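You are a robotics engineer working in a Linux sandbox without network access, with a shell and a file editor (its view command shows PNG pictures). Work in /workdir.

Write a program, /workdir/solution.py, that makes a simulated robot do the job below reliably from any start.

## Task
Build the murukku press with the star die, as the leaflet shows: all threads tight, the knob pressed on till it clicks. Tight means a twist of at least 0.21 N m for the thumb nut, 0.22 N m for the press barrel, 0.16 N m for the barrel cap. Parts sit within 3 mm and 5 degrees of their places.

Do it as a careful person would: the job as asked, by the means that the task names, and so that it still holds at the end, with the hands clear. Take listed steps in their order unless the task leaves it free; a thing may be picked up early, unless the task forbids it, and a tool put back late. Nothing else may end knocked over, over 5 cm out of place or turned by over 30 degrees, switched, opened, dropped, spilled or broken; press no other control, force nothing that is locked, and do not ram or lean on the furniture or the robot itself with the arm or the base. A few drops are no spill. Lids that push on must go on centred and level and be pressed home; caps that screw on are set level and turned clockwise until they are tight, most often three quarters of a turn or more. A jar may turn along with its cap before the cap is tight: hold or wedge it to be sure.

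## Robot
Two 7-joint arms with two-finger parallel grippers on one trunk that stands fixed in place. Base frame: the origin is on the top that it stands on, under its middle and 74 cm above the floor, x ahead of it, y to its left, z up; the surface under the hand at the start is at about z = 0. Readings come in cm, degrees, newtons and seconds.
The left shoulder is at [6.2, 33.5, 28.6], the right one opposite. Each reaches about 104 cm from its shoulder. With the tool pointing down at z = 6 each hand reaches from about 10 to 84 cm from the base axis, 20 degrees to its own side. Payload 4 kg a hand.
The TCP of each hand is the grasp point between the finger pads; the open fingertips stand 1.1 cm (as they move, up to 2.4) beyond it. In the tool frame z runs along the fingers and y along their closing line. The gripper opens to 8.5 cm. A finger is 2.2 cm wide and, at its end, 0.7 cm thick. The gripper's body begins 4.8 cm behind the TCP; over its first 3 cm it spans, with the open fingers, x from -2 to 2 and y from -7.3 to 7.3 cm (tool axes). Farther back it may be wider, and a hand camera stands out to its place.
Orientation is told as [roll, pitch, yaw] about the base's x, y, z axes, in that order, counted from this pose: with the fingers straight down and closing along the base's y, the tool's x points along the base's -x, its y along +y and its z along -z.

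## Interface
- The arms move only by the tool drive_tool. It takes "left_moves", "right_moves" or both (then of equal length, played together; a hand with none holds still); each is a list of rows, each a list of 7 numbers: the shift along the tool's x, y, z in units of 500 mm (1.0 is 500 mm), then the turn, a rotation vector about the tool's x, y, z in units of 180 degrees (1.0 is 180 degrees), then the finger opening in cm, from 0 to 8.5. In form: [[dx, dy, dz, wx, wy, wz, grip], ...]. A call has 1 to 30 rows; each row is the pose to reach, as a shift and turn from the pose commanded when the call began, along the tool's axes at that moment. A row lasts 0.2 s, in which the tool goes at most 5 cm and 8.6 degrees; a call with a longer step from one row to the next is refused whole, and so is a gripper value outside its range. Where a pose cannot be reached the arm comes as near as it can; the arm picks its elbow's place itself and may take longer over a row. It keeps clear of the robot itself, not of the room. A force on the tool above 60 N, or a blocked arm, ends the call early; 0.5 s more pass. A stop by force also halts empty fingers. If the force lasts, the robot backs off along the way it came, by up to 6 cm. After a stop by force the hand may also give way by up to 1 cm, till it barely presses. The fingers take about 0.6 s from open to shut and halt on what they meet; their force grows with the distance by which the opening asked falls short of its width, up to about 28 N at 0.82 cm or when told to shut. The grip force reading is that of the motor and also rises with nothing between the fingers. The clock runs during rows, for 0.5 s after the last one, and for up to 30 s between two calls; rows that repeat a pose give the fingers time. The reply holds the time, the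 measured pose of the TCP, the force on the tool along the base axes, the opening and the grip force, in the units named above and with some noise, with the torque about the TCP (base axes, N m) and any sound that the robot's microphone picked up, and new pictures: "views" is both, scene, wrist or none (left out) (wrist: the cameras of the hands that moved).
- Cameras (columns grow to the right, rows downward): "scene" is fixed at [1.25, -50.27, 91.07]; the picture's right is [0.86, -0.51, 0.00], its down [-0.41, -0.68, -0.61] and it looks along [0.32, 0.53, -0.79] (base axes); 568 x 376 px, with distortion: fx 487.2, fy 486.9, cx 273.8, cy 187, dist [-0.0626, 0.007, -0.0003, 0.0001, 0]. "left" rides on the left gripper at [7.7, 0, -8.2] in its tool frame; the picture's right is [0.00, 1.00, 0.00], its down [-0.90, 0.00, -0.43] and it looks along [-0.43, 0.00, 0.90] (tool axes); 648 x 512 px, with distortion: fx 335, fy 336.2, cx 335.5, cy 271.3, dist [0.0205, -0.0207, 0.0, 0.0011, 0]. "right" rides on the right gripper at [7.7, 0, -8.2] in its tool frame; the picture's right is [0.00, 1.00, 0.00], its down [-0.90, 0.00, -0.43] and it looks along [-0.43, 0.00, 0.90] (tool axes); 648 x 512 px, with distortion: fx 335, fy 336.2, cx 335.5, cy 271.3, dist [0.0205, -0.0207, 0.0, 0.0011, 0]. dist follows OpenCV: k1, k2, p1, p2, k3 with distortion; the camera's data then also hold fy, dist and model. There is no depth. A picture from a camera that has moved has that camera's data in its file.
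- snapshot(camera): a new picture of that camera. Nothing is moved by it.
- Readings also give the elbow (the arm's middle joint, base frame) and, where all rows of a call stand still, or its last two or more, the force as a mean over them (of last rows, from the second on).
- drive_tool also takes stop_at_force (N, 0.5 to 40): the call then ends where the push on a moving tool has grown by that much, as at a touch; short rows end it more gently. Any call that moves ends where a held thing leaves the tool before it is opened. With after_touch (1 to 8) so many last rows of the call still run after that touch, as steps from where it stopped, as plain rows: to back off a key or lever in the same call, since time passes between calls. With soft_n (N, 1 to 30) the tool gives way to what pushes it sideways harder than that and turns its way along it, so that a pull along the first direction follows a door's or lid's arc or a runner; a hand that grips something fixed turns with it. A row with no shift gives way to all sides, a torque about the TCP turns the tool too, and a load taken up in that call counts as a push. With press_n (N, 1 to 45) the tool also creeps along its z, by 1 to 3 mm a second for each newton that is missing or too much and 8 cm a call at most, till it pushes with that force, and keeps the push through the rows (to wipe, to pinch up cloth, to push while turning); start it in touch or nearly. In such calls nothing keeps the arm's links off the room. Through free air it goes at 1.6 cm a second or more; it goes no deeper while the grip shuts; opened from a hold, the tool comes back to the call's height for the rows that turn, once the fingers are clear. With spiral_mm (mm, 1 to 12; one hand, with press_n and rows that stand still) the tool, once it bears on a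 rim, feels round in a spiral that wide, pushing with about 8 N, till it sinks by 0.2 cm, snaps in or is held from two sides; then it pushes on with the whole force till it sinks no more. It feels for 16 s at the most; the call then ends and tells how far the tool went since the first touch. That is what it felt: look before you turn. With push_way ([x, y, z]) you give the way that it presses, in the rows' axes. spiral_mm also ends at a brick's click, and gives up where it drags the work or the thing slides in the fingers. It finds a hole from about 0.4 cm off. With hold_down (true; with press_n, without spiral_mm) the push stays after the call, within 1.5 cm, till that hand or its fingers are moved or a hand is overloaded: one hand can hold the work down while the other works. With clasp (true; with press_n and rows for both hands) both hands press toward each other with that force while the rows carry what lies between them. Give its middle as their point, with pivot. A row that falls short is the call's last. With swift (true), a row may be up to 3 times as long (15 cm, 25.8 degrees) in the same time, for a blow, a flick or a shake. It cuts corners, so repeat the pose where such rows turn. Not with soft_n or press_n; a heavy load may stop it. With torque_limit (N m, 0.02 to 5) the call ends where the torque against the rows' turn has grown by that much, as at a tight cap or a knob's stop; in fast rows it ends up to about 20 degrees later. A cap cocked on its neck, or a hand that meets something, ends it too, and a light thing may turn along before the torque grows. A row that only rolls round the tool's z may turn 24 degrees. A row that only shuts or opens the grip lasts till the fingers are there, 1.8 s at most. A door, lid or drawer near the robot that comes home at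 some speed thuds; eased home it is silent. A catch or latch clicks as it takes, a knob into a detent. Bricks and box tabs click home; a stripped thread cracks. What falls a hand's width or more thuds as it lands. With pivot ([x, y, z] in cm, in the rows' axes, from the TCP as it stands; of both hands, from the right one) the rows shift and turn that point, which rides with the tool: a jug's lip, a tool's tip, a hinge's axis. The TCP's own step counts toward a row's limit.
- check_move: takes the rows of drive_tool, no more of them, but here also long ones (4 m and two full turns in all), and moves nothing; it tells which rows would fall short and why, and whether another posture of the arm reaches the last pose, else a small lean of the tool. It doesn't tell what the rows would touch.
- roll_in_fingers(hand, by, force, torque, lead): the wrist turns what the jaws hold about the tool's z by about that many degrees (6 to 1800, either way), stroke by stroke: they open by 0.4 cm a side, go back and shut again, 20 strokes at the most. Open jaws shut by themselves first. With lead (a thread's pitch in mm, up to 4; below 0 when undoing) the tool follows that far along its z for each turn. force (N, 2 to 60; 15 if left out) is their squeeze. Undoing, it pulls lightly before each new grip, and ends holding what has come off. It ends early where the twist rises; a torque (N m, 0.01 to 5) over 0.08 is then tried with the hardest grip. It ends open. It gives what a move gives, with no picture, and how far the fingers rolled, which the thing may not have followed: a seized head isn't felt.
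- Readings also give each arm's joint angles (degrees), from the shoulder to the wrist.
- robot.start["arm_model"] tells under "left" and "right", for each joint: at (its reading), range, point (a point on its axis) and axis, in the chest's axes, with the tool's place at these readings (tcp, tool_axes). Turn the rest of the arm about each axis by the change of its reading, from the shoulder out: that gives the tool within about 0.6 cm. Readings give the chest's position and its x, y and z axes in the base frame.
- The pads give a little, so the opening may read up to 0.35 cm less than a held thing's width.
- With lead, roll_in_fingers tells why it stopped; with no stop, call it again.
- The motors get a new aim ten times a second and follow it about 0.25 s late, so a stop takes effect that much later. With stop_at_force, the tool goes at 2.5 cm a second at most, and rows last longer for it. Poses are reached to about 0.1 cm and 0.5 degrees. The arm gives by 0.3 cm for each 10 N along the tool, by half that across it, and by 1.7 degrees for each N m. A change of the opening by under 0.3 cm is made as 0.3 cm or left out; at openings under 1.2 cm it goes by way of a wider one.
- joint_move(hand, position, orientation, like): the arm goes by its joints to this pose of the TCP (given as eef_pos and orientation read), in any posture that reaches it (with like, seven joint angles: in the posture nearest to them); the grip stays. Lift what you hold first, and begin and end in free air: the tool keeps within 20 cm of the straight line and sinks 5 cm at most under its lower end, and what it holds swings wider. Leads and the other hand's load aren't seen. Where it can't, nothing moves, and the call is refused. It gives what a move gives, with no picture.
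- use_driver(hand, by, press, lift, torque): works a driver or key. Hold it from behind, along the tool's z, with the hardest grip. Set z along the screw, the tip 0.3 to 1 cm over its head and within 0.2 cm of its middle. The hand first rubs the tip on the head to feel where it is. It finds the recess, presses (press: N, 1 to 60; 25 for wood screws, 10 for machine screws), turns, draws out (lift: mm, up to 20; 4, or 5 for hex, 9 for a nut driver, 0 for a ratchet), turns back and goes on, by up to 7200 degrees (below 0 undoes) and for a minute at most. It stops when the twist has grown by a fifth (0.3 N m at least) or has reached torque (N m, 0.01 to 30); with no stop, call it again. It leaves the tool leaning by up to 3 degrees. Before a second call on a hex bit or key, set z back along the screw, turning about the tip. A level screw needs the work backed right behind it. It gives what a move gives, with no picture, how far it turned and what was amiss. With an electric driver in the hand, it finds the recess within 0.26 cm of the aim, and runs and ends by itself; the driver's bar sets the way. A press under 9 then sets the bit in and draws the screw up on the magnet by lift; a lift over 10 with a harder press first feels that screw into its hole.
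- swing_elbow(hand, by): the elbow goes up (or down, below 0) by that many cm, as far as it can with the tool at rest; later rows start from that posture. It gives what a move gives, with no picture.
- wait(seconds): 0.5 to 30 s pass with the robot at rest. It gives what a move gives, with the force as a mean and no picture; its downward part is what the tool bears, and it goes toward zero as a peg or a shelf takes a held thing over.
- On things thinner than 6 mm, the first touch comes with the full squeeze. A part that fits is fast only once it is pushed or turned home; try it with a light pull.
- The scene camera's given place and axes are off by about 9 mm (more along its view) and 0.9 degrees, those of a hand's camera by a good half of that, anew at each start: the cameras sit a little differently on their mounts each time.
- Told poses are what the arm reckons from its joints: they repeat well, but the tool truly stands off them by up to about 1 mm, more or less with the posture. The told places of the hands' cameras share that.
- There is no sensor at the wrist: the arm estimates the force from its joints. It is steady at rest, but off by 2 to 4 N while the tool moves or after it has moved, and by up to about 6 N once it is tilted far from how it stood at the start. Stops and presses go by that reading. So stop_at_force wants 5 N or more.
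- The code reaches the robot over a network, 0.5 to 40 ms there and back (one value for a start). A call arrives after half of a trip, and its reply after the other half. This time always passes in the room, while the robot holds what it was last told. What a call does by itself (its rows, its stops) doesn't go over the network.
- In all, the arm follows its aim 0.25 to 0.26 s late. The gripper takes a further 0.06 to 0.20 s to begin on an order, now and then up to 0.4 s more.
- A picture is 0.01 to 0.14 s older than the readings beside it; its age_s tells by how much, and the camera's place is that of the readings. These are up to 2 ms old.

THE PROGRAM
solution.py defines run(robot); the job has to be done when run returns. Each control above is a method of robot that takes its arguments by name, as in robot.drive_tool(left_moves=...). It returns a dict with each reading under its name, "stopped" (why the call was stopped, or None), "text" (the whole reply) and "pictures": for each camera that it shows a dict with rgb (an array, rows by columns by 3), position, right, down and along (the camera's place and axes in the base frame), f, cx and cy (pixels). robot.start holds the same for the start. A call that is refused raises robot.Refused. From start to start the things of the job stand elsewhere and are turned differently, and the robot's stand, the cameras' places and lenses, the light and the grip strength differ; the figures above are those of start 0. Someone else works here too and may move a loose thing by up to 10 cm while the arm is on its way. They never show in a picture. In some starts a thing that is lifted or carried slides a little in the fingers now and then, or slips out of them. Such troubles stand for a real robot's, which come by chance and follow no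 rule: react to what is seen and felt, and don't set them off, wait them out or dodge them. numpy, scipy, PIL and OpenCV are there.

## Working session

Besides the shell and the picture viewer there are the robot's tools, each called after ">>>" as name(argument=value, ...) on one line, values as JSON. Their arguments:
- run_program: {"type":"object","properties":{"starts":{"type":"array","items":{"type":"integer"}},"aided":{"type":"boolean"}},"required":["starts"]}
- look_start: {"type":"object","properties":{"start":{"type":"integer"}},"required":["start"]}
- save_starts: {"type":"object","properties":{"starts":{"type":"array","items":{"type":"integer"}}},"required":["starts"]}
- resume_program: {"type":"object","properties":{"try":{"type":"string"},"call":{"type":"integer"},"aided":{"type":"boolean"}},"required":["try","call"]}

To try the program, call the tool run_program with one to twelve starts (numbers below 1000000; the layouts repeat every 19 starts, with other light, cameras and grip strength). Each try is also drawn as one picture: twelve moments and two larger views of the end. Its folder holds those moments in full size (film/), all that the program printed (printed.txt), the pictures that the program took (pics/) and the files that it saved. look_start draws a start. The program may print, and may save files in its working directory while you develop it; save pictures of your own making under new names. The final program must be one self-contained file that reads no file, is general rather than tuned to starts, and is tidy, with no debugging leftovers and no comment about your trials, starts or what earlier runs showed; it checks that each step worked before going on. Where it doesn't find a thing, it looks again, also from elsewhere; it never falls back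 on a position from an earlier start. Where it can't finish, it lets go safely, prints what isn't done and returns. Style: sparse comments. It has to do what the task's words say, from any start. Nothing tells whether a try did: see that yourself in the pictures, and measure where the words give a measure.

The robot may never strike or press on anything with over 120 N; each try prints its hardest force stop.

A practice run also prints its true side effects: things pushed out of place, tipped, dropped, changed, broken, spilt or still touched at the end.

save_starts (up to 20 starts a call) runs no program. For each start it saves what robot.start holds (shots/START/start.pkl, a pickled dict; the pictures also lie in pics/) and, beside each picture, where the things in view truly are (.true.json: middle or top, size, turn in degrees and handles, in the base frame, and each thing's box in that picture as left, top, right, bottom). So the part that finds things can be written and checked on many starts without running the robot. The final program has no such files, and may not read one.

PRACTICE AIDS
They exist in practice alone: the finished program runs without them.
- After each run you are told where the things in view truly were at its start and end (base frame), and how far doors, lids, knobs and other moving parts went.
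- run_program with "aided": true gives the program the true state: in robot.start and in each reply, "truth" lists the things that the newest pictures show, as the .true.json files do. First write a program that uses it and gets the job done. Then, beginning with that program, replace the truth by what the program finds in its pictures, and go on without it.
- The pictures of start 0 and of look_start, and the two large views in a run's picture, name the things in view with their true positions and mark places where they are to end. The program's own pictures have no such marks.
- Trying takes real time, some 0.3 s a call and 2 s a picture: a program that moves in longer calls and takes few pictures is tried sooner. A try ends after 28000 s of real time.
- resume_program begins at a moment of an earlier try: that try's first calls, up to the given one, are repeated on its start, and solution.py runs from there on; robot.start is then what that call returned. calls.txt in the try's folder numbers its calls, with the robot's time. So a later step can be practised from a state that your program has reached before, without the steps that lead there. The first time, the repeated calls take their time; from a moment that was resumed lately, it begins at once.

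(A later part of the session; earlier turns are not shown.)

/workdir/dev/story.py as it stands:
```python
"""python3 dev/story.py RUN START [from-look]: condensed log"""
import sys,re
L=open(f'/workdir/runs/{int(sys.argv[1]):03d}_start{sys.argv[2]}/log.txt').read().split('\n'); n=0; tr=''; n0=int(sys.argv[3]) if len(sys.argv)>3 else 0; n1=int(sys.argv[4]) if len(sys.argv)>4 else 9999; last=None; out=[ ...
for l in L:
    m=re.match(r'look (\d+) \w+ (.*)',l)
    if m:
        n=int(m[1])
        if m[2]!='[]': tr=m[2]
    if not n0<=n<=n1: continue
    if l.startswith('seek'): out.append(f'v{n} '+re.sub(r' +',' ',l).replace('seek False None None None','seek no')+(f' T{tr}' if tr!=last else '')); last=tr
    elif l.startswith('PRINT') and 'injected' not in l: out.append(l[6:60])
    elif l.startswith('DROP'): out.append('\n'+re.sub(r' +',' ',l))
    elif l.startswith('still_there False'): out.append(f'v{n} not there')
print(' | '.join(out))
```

>>> run_program(starts=[116,118,119,121,122,125,126,127,128,129,130,131], aided=true)

```text
start 116: the program ran to its end; ended at 2212 s after 777 calls; force stops 0; side effects: none; picture: runs/043_start116/film.png
truly, at the start (base frame, cm): press yoke middle [39.0, 42.1, 1.1], turned 29.0 degrees; star die middle [53.5, 40.0, 2.9], turned -90.0 degrees; plunger middle [25.6, 4.1, 6.1], turned 61.0 degrees; thumb nut middle [53.3, 27.1, 0.8], turned 117.0 degrees; thumb nut middle [25.7, 52.6, 0.8], turned -50.0 degrees; press barrel middle [48.1, 12.7, 2.4], turned 170.0 degrees; barrel cap middle [43.7, -2.4, 1.1], turned 39.0 degrees; plunger knob middle [25.4, 22.8, 2.0], turned -122.0 degrees; noodle die middle [53.5, 48.0, 2.9], turned -90.0 degrees; die rest middle [53.5, 44.0, 1.3], turned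 -90.0 degrees; dough basin middle [55.0, 70.0, 4.1], turned -90.0 degrees; press leaflet middle [69.1, 23.2, 13.3], turned -91.0 degrees
truly, at the end (base frame, cm): press yoke middle [39.0, 20.0, 7.3], turned -89.0 degrees; plunger middle [39.0, 20.0, 13.7], turned -141.0 degrees; thumb nut middle [39.0, 27.0, 8.9], turned 145.0 degrees; thumb nut middle [39.0, 13.0, 8.9], turned -77.0 degrees; press barrel middle [39.0, 20.0, 11.3], turned 76.0 degrees; barrel cap middle [39.0, 20.0, 15.2], turned -29.0 degrees; plunger knob middle [39.0, 20.0, 20.4], turned -18.0 degrees
The press is built.

start 118: the program ran to its end; ended at 2910 s after 959 calls; force stops 0; side effects: press cover was dropped, not set down; press plunger was dropped, not set down; picture: runs/043_start118/film.png
truly, at the start (base frame, cm): press yoke middle [32.9, 17.0, 1.1], turned -103.0 degrees; star die middle [61.4, 9.1, 2.9], turned -83.0 degrees; plunger middle [49.6, -16.7, 6.1], turned -148.0 degrees; thumb nut middle [37.6, 3.6, 0.8], turned 29.0 degrees; thumb nut middle [45.6, 13.7, 0.8], turned 46.0 degrees; press barrel middle [51.1, -35.3, 2.4], turned 120.0 degrees; barrel cap middle [25.6, 0.6, 1.1], turned -31.0 degrees; plunger knob middle [22.3, -11.8, 2.0], turned 82.0 degrees; press leaflet middle [69.0, -17.6, 13.3], turned -89.0 degrees; noodle die middle [60.4, 17.0, 2.9], turned -83.0 degrees
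truly, at the end (base frame, cm): press yoke middle [39.0, -10.0, 7.3], turned -89.0 degrees; plunger middle [39.0, -10.0, 13.7], turned -79.0 degrees; thumb nut middle [39.0, -17.0, 8.9], turned -35.0 degrees; press barrel middle [39.0, -10.0, 11.3], turned 92.0 degrees; barrel cap middle [39.0, -10.0, 15.2], turned -127.0 degrees; plunger knob middle [39.0, -10.0, 20.4], turned 83.0 degrees
The press is built.

start 119: the program ran to its end; ended at 1677 s after 655 calls; force stops 0; side effects: press cover was dropped, not set down; press nut1 was dropped, not set down; press plunger was dropped, not set down; picture: runs/043_start119/film.png
truly, at the start (base frame, cm): press yoke middle [27.5, 15.0, 1.1], turned -18.0 degrees; star die middle [53.5, 10.0, 2.9], turned -90.0 degrees; plunger middle [37.1, -31.1, 6.1], turned 25.0 degrees; thumb nut middle [27.6, -6.2, 0.8], turned 149.0 degrees; thumb nut middle [46.3, 21.9, 0.8], turned 39.0 degrees; press barrel middle [45.6, -36.1, 2.4], turned -82.0 degrees; barrel cap middle [45.8, 6.8, 1.1], turned 178.0 degrees; plunger knob middle [53.2, -42.4, 2.0], turned -59.0 degrees; press leaflet middle [68.2, -11.5, 13.3], turned -89.0 degrees; noodle die middle [53.5, 18.0, 2.9], turned -90.0 degrees; die rest middle [53.5, 14.0, 1.3], turned -90.0 degrees; dough basin middle [55.0, 40.0, 4.1], turned -90.0 degrees
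truly, at the end (base frame, cm): press yoke middle [39.0, -10.0, 7.3], turned -89.0 degrees; plunger middle [39.0, -10.0, 13.7], turned 146.0 degrees; thumb nut middle [39.0, -3.0, 8.9], turned 150.0 degrees; thumb nut middle [39.0, -17.0, 8.9], turned -15.0 degrees; press barrel middle [39.0, -10.0, 11.3], turned -114.0 degrees; barrel cap middle [39.0, -10.0, 15.2], turned 14.0 degrees; plunger knob middle [39.0, -10.0, 20.4], turned 84.0 degrees
The press is built.

start 121: the program ran to its end; ended at 2272 s after 778 calls; force stops 0; side effects: none; picture: runs/043_start121/film.png
truly, at the start (base frame, cm): press yoke middle [30.2, 21.2, 1.1], turned -94.0 degrees; star die middle [64.4, 8.1, 2.9], turned -68.0 degrees; plunger middle [35.4, -32.1, 6.1], turned -21.0 degrees; thumb nut middle [30.9, -1.4, 0.8], turned -13.0 degrees; thumb nut middle [47.3, 20.7, 0.8], turned 54.0 degrees; press barrel middle [31.0, -15.1, 2.4], turned -102.0 degrees; barrel cap middle [41.7, 6.8, 1.1], turned 59.0 degrees; plunger knob middle [33.4, -24.1, 2.0], turned -121.0 degrees; press leaflet middle [59.9, -20.9, 13.3], turned -86.0 degrees; noodle die middle [61.4, 15.5, 2.9], turned -68.0 degrees; die rest middle [62.9, 11.8, 1.3], turned -68.0 degrees; dough basin middle [55.0, 40.0, 4.1], turned -90.0 degrees
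truly, at the end (base frame, cm): press yoke middle [39.0, -10.0, 7.3], turned 91.0 degrees; plunger middle [39.0, -10.0, 13.7], turned 15.0 degrees; thumb nut middle [39.0, -17.0, 8.9], turned 41.0 degrees; thumb nut middle [39.0, -3.0, 8.9], turned 18.0 degrees; press barrel middle [39.0, -10.0, 11.3], turned 60.0 degrees; barrel cap middle [39.0, -10.0, 15.2], turned -31.0 degrees; plunger knob middle [39.0, -10.0, 20.4], turned -91.0 degrees
The press is built.

start 122: the program ran to its end; ended at 2793 s after 1029 calls; force stops 0; side effects: porch press basin was pushed out of place; picture: runs/043_start122/film.png
truly, at the start (base frame, cm): press yoke middle [19.4, 12.7, 1.1], turned 50.0 degrees; star die middle [43.3, 5.0, 2.9], turned -77.0 degrees; plunger middle [34.0, -34.5, 6.1], turned 149.0 degrees; thumb nut middle [16.0, -10.8, 0.8], turned 24.0 degrees; thumb nut middle [37.6, 21.7, 0.8], turned -92.0 degrees; press barrel middle [20.4, -23.7, 2.4], turned -124.0 degrees; barrel cap middle [42.2, -24.5, 1.1], turned -142.0 degrees; plunger knob middle [24.5, -41.3, 2.0], turned -33.0 degrees; noodle die middle [41.5, 12.8, 2.9], turned -77.0 degrees; die rest middle [42.4, 8.9, 1.3], turned -77.0 degrees; press leaflet middle [59.4, -8.2, 13.3], turned -89.0 degrees
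truly, at the end (base frame, cm): press yoke middle [29.0, -10.0, 7.3], turned -90.0 degrees; plunger middle [29.0, -10.0, 13.7], turned 155.0 degrees; thumb nut middle [29.0, -3.0, 8.9], turned -119.0 degrees; thumb nut middle [29.0, -17.0, 8.9], turned -43.0 degrees; press barrel middle [29.0, -10.0, 11.3], turned -152.0 degrees; barrel cap middle [29.0, -10.0, 15.2], turned 120.0 degrees; plunger knob middle [29.0, -10.0, 20.4], turned 5.0 degrees
The press is built.

start 125: the program ran to its end; ended at 2048 s after 695 calls; force stops 0; side effects: press plunger was dropped, not set down; press cover was dropped, not set down; press nut1 was dropped, not set down; picture: runs/043_start125/film.png
truly, at the start (base frame, cm): press yoke middle [23.3, 18.3, 1.1], turned 126.0 degrees; star die middle [49.0, 14.3, 2.9], turned -56.0 degrees; plunger middle [54.1, -8.5, 6.1], turned 180.0 degrees; thumb nut middle [46.9, 0.6, 0.8], turned 175.0 degrees; thumb nut middle [22.8, -10.6, 0.8], turned 85.0 degrees; press barrel middle [43.7, -39.1, 2.4], turned 35.0 degrees; barrel cap middle [27.2, -19.9, 1.1], turned 77.0 degrees; plunger knob middle [43.3, -30.4, 2.0], turned -170.0 degrees; noodle die middle [44.5, 20.9, 2.9], turned -56.0 degrees; die rest middle [46.8, 17.6, 1.3], turned -56.0 degrees; press leaflet middle [68.7, -1.9, 13.3], turned -87.0 degrees; murukku tray middle [55.0, -60.0, 1.1], turned -2.0 degrees
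truly, at the end (base frame, cm): press yoke middle [39.0, -10.0, 7.3], turned 91.0 degrees; plunger middle [39.0, -10.0, 13.7], turned 116.0 degrees; thumb nut middle [39.0, -17.0, 8.9], turned 178.0 degrees; thumb nut middle [39.0, -3.0, 8.9], turned 170.0 degrees; press barrel middle [39.0, -10.0, 11.4], turned -88.0 degrees; barrel cap middle [39.0, -10.0, 15.2], turned -168.0 degrees; plunger knob middle [39.0, -10.0, 20.4], turned -170.0 degrees
The press is built.

start 126: the program ran to its end; ended at 4324 s after 1187 calls; force stops 0; side effects: none; picture: runs/043_start126/film.png
truly, at the start (base frame, cm): press yoke middle [26.1, 13.6, 1.1], turned -135.0 degrees; star die middle [52.0, 3.0, 2.9], turned -106.0 degrees; plunger middle [25.2, -23.4, 6.1], turned -32.0 degrees; thumb nut middle [45.7, -22.6, 0.8], turned 110.0 degrees; thumb nut middle [47.0, -4.9, 0.8], turned 155.0 degrees; press barrel middle [52.8, -13.2, 2.4], turned 28.0 degrees; barrel cap middle [15.6, -24.3, 1.1], turned -56.0 degrees; plunger knob middle [28.4, -6.8, 2.0], turned -25.0 degrees; noodle die middle [54.2, 10.7, 2.9], turned -106.0 degrees; die rest middle [53.1, 6.9, 1.3], turned -106.0 degrees; press leaflet middle [69.8, -20.7, 13.3], turned -91.0 degrees
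truly, at the end (base frame, cm): press yoke middle [39.0, -10.1, 7.3], turned -90.0 degrees; star die middle [39.0, -10.1, 7.4], turned -68.0 degrees; plunger middle [38.9, -10.1, 13.7], turned 36.0 degrees; thumb nut middle [39.0, -3.0, 8.9], turned -153.0 degrees; thumb nut middle [39.0, -17.0, 8.8], turned -4.0 degrees; press barrel middle [39.0, -10.1, 12.0], turned 140.0 degrees; barrel cap middle [52.0, -10.1, 1.1], turned -56.0 degrees; die rest middle [53.9, 8.6, 1.3], turned -104.0 degrees; press leaflet middle [69.9, -20.7, 13.3], turned -92.0 degrees; noodle die middle [54.7, 11.9, 2.9], turned -106.0 degrees
dev time limit

start 127: the program ran to its end; ended at 2770 s after 887 calls; force stops 0; side effects: none; picture: runs/043_start127/film.png
truly, at the start (base frame, cm): press yoke middle [49.3, -4.8, 1.1], turned -97.0 degrees; star die middle [54.8, 10.2, 2.9], turned -88.0 degrees; plunger middle [25.0, -12.4, 6.1], turned 91.0 degrees; thumb nut middle [49.3, -26.9, 0.8], turned -130.0 degrees; thumb nut middle [37.5, 22.6, 0.8], turned 74.0 degrees; press barrel middle [45.9, -40.9, 2.4], turned -94.0 degrees; barrel cap middle [59.8, -35.4, 1.1], turned 7.0 degrees; plunger knob middle [36.4, -34.0, 2.0], turned 46.0 degrees; noodle die middle [54.5, 18.2, 2.9], turned -88.0 degrees; die rest middle [54.7, 14.2, 1.3], turned -88.0 degrees; press leaflet middle [69.5, -7.7, 13.3], turned -91.0 degrees; dough basin middle [55.0, 40.0, 4.1], turned -90.0 degrees; murukku tray middle [55.0, -60.0, 1.1], turned -2.0 degrees
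truly, at the end (base frame, cm): press yoke middle [38.9, -10.0, 7.3], turned 90.0 degrees; plunger middle [38.9, -10.0, 13.7], turned -175.0 degrees; thumb nut middle [39.0, -3.0, 8.9], turned -125.0 degrees; thumb nut middle [39.0, -17.0, 8.9], turned -79.0 degrees; press barrel middle [38.9, -10.0, 11.3], turned 112.0 degrees; barrel cap middle [38.9, -10.0, 15.2], turned 167.0 degrees; plunger knob middle [38.9, -10.0, 20.4], turned 102.0 degrees
The press is built.

start 128: the program ran to its end; ended at 1600 s after 624 calls; force stops 0; side effects: none; picture: runs/043_start128/film.png
truly, at the start (base frame, cm): press yoke middle [23.9, 14.5, 1.1], turned -90.0 degrees; star die middle [49.2, 15.6, 2.9], turned -67.0 degrees; plunger middle [43.4, -29.3, 6.1], turned 5.0 degrees; thumb nut middle [36.3, 6.8, 0.8], turned 79.0 degrees; thumb nut middle [25.1, -0.5, 0.8], turned -166.0 degrees; press barrel middle [53.7, -7.1, 2.4], turned -58.0 degrees; barrel cap middle [53.4, -22.2, 1.1], turned 58.0 degrees; plunger knob middle [56.8, -36.8, 2.0], turned -149.0 degrees; noodle die middle [46.1, 23.0, 2.9], turned -67.0 degrees; die rest middle [47.7, 19.3, 1.3], turned -67.0 degrees; press leaflet middle [69.9, -9.6, 13.3], turned -91.0 degrees; dough basin middle [55.0, 40.0, 4.1], turned -90.0 degrees
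truly, at the end (base frame, cm): press yoke middle [39.0, -10.0, 7.3], turned -90.0 degrees; plunger middle [39.0, -10.0, 13.7], turned 31.0 degrees; thumb nut middle [39.0, -17.0, 8.9], turned -45.0 degrees; thumb nut middle [39.0, -3.0, 8.8], turned -107.0 degrees; press barrel middle [39.0, -10.0, 11.3], turned 115.0 degrees; barrel cap middle [39.0, -10.0, 15.2], turned 155.0 degrees; plunger knob middle [39.0, -10.0, 20.4], turned 148.0 degrees
The press is built.

start 129: the program ran to its end; ended at 3335 s after 1083 calls; force stops 0; side effects: none; picture: runs/043_start129/film.png
truly, at the start (base frame, cm): press yoke middle [40.6, 12.6, 1.1], turned 161.0 degrees; star die middle [59.2, -14.5, 2.9], turned 178.0 degrees; plunger middle [16.2, 20.2, 6.1], turned -75.0 degrees; thumb nut middle [35.2, -14.5, 0.8], turned 86.0 degrees; thumb nut middle [54.2, 13.5, 0.8], turned 163.0 degrees; press barrel middle [22.3, 0.2, 2.4], turned 73.0 degrees; barrel cap middle [9.2, -22.4, 1.1], turned 16.0 degrees; plunger knob middle [25.0, -16.7, 2.0], turned 164.0 degrees; press leaflet middle [35.4, -35.0, 13.3], turned -180.0 degrees; die rest middle [63.2, -14.6, 1.3], turned 178.0 degrees; noodle die middle [67.2, -14.8, 2.9], turned 178.0 degrees
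truly, at the end (base frame, cm): press yoke middle [35.0, -4.0, 7.3], turned 1.0 degrees; plunger middle [35.0, -4.0, 13.7], turned -104.0 degrees; thumb nut middle [28.0, -4.0, 8.9], turned -73.0 degrees; thumb nut middle [42.0, -4.0, 8.9], turned 92.0 degrees; press barrel middle [35.0, -4.0, 11.4], turned 8.0 degrees; barrel cap middle [35.0, -4.0, 15.2], turned -164.0 degrees; plunger knob middle [35.0, -4.0, 20.4], turned 35.0 degrees; press leaflet middle [35.1, -37.0, 13.3], turned 177.0 degrees
The press is built.

start 130: the program ran to its end; ended at 1488 s after 582 calls; force stops 0; side effects: none; picture: runs/043_start130/film.png
truly, at the start (base frame, cm): press yoke middle [4.8, 13.6, 1.1], turned 141.0 degrees; star die middle [38.5, 30.0, 2.9], turned -90.0 degrees; plunger middle [23.0, -14.3, 6.1], turned -135.0 degrees; thumb nut middle [38.3, 11.3, 0.8], turned -44.0 degrees; thumb nut middle [20.2, 27.5, 0.8], turned 45.0 degrees; press barrel middle [12.7, -2.1, 2.4], turned -167.0 degrees; barrel cap middle [34.9, -6.9, 1.1], turned -64.0 degrees; plunger knob middle [44.6, -18.8, 2.0], turned 131.0 degrees; noodle die middle [38.5, 38.0, 2.9], turned -90.0 degrees; die rest middle [38.5, 34.0, 1.3], turned -90.0 degrees; press leaflet middle [54.1, 11.7, 13.3], turned -90.0 degrees; dough basin middle [40.0, 60.0, 4.1], turned -90.0 degrees
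truly, at the end (base frame, cm): press yoke middle [24.0, 10.0, 7.3], turned 91.0 degrees; plunger middle [24.0, 9.9, 13.7], turned -85.0 degrees; thumb nut middle [24.0, 3.0, 8.9], turned -46.0 degrees; thumb nut middle [24.0, 17.0, 8.9], turned -165.0 degrees; press barrel middle [24.0, 10.0, 11.3], turned -126.0 degrees; barrel cap middle [24.0, 10.0, 15.2], turned 5.0 degrees; plunger knob middle [24.0, 9.9, 20.4], turned 25.0 degrees
The press is built.

start 131: the program ran to its end; ended at 2665 s after 763 calls; force stops 0; side effects: press barrel on the floor; picture: runs/043_start131/film.png
truly, at the start (base frame, cm): press yoke middle [5.1, 14.4, 1.1], turned -86.0 degrees; star die middle [29.0, 24.6, 2.9], turned -109.0 degrees; plunger middle [35.6, -19.9, 6.1], turned 70.0 degrees; thumb nut middle [35.3, 2.7, 0.8], turned -152.0 degrees; thumb nut middle [12.9, 22.3, 0.8], turned -36.0 degrees; press barrel middle [33.3, -10.3, 2.4], turned -176.0 degrees; barrel cap middle [8.7, -15.3, 1.1], turned 147.0 degrees; plunger knob middle [21.5, -20.6, 2.0], turned -30.0 degrees; noodle die middle [31.6, 32.1, 2.9], turned -109.0 degrees; press leaflet middle [53.9, 5.9, 13.3], turned -90.0 degrees; die rest middle [30.3, 28.3, 1.3], turned -109.0 degrees; dough basin middle [40.0, 55.0, 4.1], turned -90.0 degrees
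truly, at the end (base frame, cm): press yoke middle [24.0, 5.0, 7.3], turned -90.0 degrees; star die middle [23.9, 4.9, 7.4], turned -87.0 degrees; plunger middle [35.6, -19.9, 6.1], turned 70.0 degrees; thumb nut middle [24.0, -2.0, 8.9], turned 152.0 degrees; thumb nut middle [24.0, 12.0, 8.9], turned -38.0 degrees; barrel cap middle [8.7, -15.3, 1.1], turned 147.0 degrees; plunger knob middle [21.5, -20.6, 2.0], turned -30.0 degrees
Stopped: the barrel could not be handled. Not fitted: barrel, plunger, cap, knob.
```

```bash
cd /workdir; for s in 122 126 129 131; do echo "=== $s"; python3 dev/story.py 43 $s | cut -c1-1300; done
```

```text
=== 122

DROP yoke lower [ 28.66 -10.2 11.96] | v17 seek True [ 20.56 -12.05 1.05] 180 0.78 T[([20.6, -12.0, 1.1], 180)] | yoke: it found no way there; nothing moved | yoke: there is no room for both hands | 
DROP thumb nut lower [ 29.95 -15.09 11.44] | v34 seek True [48.48 2.6 1.18] 148 0.83 T[([16.0, -10.8, 0.8], 0), ([48.4, 2.5, 1.4], 152)] | thumb nut: stopped (right hand): the held thing left t | v39 seek True [48.55 2.76 1.26] 150 0.8 T[([16.0, -10.8, 0.8], 0), ([48.6, 2.8, 1.4], 149)] | thumb nut: it slipped from the fingers | v44 seek True [48.78 2.64 0.8 ] 0 0.74 T[([16.0, -10.8, 0.8], 0), ([48.7, 2.7, 1.5], 148)] | v48 not there | 
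DROP thumb nut hand_over [ 36.04 -30.78 16.99] | v53 seek True [ 35.47 -22.57 0.8 ] 0 0.94 T[([16.0, -10.8, 0.8], 0), ([35.5, -22.6, 0.8], 0)] | 
DROP thumb nut lower [29.78 -2.98 11.37] | v62 seek True [43.66 -1.08 0.8 ] 180 0.87 T[([16.0, -10.8, 0.8], 0), ([29.0, -17.0, 8.9], 0)] | 
DROP star die lower [28.98 -8.45 11.12] | v72 seek True [ 28.88 -10.42 8.08] 16 0.77 T[([28.9, -10.4, 8.1], 158)] | 
DROP barrel lower [ 29.01 -10.71 11.45] | 
DROP plunger lower [ 29.07 -10.01 17.77] | v87 seek True [ 28.96 -10.02 13.72] 0 0.84 T[([29.0, -10.0, 13.7], 0)] | 
DROP cap lower [ 28.82 -10.04 22.47] | v92 seek True [28.97 -9.98 15.26] 0 0.82 T[([29.0, -10.0, 15.2], 0)] | 
DROP cap lower [ 29.38 -10.12 22.28] | v96 seek True [ 28.92 -10.01 15.26] 1 0.77 | cap: it meets no thread | 
DROP barrel hand_over [ 36.05 -26.2 16.97] | v105 seek True [ 36.89 -37.9 2.45] 90 0.85 T[([36.9, -37.9, 2.4], 90)] | knob: it slipped from the fingers | v123 seek True [ 24.36 -41.17 1.99] 0 0.97 T[([24.4, -41.2, 2.0], 0)] | 
DROP knob lower [ 24.58 -13.22 22.49] | v131 seek True [ 11.27 -15.68 1.91] 70 0.92 T[([11.3, -15.7, 1.9], 67)] | 
DROP knob lower [26.79 -4.95 22.73] | v137 seek True [ 5.67 -25.23 2. ] 180 0.91 T[([5.7, -25.2, 2.0], 180)] | The press is built.
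=== 126

DROP yoke lower [ 37.85 -10.05 11.64] | v17 seek True [32.7 -9.81 2.15] 156 0.82 T[([32.7, -9.8, 2.2], 155)] | 
DROP thumb nut lower [33.51 -2.26 11.84] | v27 seek True [30.52 -3.29 0.8 ] 0 0.92 T[([30.6, -3.4, 0.8], 180), ([47.0, -4.9, 0.8], 0)] | v28 not there | 
DROP thumb nut hand_over [45.04 9.16 16.98] | v33 seek True [45.57 25.95 0.8 ] 180 0.89 | thumb nut: stopped (left hand): the held thing left th | v43 seek True [ 45.99 -10.87 0.8 ] 0 0.93 T[([39.0, -3.0, 8.9], 0), ([46.0, -10.9, 0.8], 180)] | v44 not there | v46 not there | v49 seek True [ 45.98 -10.86 0.8 ] 0 0.91 | v50 not there | 
DROP thumb nut lower [ 39.06 -16.81 11.38] | v56 seek True [ 38.97 -16.96 9.01] 1 0.92 T[([39.0, -3.0, 8.9], 0), ([39.0, -17.0, 8.9], 0)] | thumb nut: it does not come off | v60 seek True [ 38.95 -16.97 8.99] 1 0.94 | 
DROP star die lower [ 43.41 -10.13 11.18] | v68 seek True [47.56 -9.46 0.26] 0 0.96 T[([52.0, 3.0, 2.9], 0)] | v73 not there | barrel: stopped (right hand): the held thing left the  | v78 seek True [ 43.57 -26.07 2.46] 90 0.85 T[([43.6, -26.1, 2.4], 90)] | 
DROP barrel lower [ 37.38 -13.92 11.46] | v84 seek True [ 26.03 -11.74 2.28] 93 0.92 T[([26.1, -11.8, 2.4], 90)] | barrel: stopped (left hand): the arm was blocked; the  | v88 not there | 
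DROP barrel lower [40.57 -8.65 11.27] | v94 seek True [ 57.83 -11.86 2.46] 90 0.87 T[([57.9, -11.9, 2.4], 90)] | 
DROP plunger lower [40.25 -8.7 17.81] | v105 seek True [ 51.9 -10.09 6.1 ] 0 0.89 T[([52.0, -10.2, 6.1], 0)] | 
DROP cap lower [39.59 -8.77 22.76] | v114 seek no T[([39.8, -9.4, 17.7], 74)] | v120 seek True [39.52 -9.87 17.84] 9 0.48 | v121 not there | v124 seek no | v130 seek True [ 39.36 -10.17 19.01] 22 0.46 | v131 not there | v134 seek no | v140 seek True [39.68 -9.92 16.36] 16 0.51 | v141 not there | v144 seek no | v150 seek True [39.7 -9.82 16.31] 18 0.48 | v151 not there | v154 seek no | v160 seek True [39.67 -9.36 16.19] 7 0.46 | v161 not there | v164 seek no | v170 seek no | cap: it is not to be seen | v173 seek no | v179 seek True [39.54 -9.56 16.23] 8 0.49 | v180 not there | v183 seek no | v189 seek True [39.48 -9.83 17.82] 8 0.49 | v190 not there | v193 seek True [39.73 -9.37 17.68] 74 0.84 | 
DROP cap lower [ 39.03 -10.12 22.5 ] | v199 seek True [ 38.93 -10.02 15.81] 1 0.73 T[([39.0, -10.1, 15.8], 0)] | cap: it does not go on | v206 seek True [38.92 -9.91 16.46] 0 0.71 T[([39.0, -10.0, 16.4], 0)] | cap: it does not go on | cap: it does not go on | dev time limit
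=== 129

DROP yoke lower [40.68 -2.88 11.63] | v17 seek True [36.84 6.42 1.05] 180 0.79 T[([40.6, 12.6, 1.1], 0)] | 
DROP yoke lower [35.97 -3.11 11.88] | v23 seek True [36.25 -1.24 4.37] 91 0.68 T[([36.4, -1.2, 4.5], 90)] | v27 not there | 
DROP thumb nut lower [28.38 -7.3 11.97] | v36 seek True [33.13 -6.31 2.06] 11 0.71 T[([35.2, -14.5, 0.8], 0), ([54.2, 13.5, 0.8], 0)] | thumb nut: it lies under the yoke | v41 seek True [33.27 -6.48 2.4 ] 0 0.66 | v42 not there | v44 not there | 
DROP thumb nut hand_over [35.98 20.87 17.06] | 
DROP thumb nut lower [41.87 -5.95 11.49] | v64 seek True [ 45.67 -17.21 0.8 ] 180 0.85 T[([28.0, -4.0, 8.9], 0), ([45.7, -17.3, 0.8], 180)] | 
DROP thumb nut hand_over [35.97 19.19 16.95] | v69 seek True [36.05 26.71 0.8 ] 0 0.88 T[([28.0, -4.0, 8.9], 0), ([36.1, 26.6, 0.8], 0)] | 
DROP star die lower [36.92 -3.59 10.83] | v78 seek True [37.16 -4.03 8.62] 5 0.85 T[([37.2, -4.1, 8.6], 0)] | star die: the fingers missed it | v83 seek True [41.09 5.08 0.26] 0 0.92 T[([41.2, 5.0, 0.3], 180)] | 
DROP star die lower [31.14 -4.93 11.5 ] | v88 seek True [29.34 -7.3 1.86] 0 0.9 T[([29.4, -7.4, 1.9], 180)] | star die: it lies under the yoke | v97 seek True [29.36 -7.33 1.86] 0 0.94 | 
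DROP barrel lower [37.92 -4.73 11.32] | v122 seek no T[([52.1, -24.2, 2.4], 90)] | v128 seek True [ 54.51 -23.21 2.81] 83 0.48 | v129 not there | v132 seek no | v138 seek no | barrel: it is not to be seen | v141 seek True [ 52.17 -24.17 2.46] 90 0.86 | 
DROP barrel lower [34.17 -2.6 11.5 ] | 
DROP knob lower [34.74 -4.73 22.9 ] | v165 seek True [ 56.27 -15.15 3.13] 60 0.63 T[([5.4, -20.2, 2.0], 180)] | v166 not there | v169 seek no | v175 seek True [ 5.5 -20.19 1.99] 180 0.87 | The press is built.
=== 131

DROP yoke lower [24.18 4.73 11.45] | v17 seek True [38.98 6.41 1.04] 0 0.79 T[([38.9, 6.4, 1.1], 0)] | yoke: stopped (right hand): the held thing left the to | v22 seek True [39.04 6.45 1.05] 0 0.87 T[([39.0, 6.4, 1.1], 0)] | 
DROP yoke lower [27.85 8.53 11.32] | v27 seek True [27.9 8.28 2.66] 0 0.86 T[([27.9, 8.3, 2.7], 0)] | thumb nut: it slipped from the fingers | v36 seek True [12.91 22.05 0.8 ] 0 0.88 T[([35.6, 2.4, 0.8], 0), ([12.9, 22.0, 0.8], 0)] | 
DROP thumb nut lower [22.96 12.16 11.71] | v41 seek True [ 2.2 17.23 0.8 ] 180 0.82 T[([35.6, 2.4, 0.8], 0), ([2.2, 17.2, 0.8], 180)] | thumb nut: stopped (right hand): the held thing left t | v46 seek True [16.28 20.7 0.8 ] 0 0.89 | v47 not there | thumb nut: it slipped from the fingers | v52 seek True [16.38 20.66 0.8 ] 0 0.92 | v53 not there | 
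DROP thumb nut lower [24.3 12.2 11.28] | v59 seek True [31.22 19.19 1.5 ] 90 0.85 T[([35.6, 2.4, 0.8], 0), ([31.2, 19.1, 1.5], 90)] | 
DROP thumb nut lower [23.83 -1.83 11.79] | v69 seek True [24. -1.97 8.88] 1 0.88 T[([24.0, -2.0, 8.9], 0), ([24.0, 12.0, 8.9], 0)] | 
DROP barrel lower [23.65 6.57 11.3 ] | 
DROP barrel lower [22.71 7.37 11.37] | v85 seek no T[([-8.9, 58.1, -71.6], 90)] | v91 seek no | barrel: it is not to be seen | v94 seek no | v100 seek no | barrel: it is not to be seen | v103 seek no | v109 seek no | barrel: it is not to be seen | v112 seek no | v118 seek no | barrel: it is not to be seen | v121 seek True [25.22 4.81 6.97] 89 0.59 | v122 not there | v125 seek no | v131 seek no | barrel: it is not to be seen | v134 seek no | v140 seek no | barrel: it is not to be seen | v143 seek no | v149 seek no | barrel: it is not to be seen | Stopped: the barrel could not be handled. Not fitted: 
```

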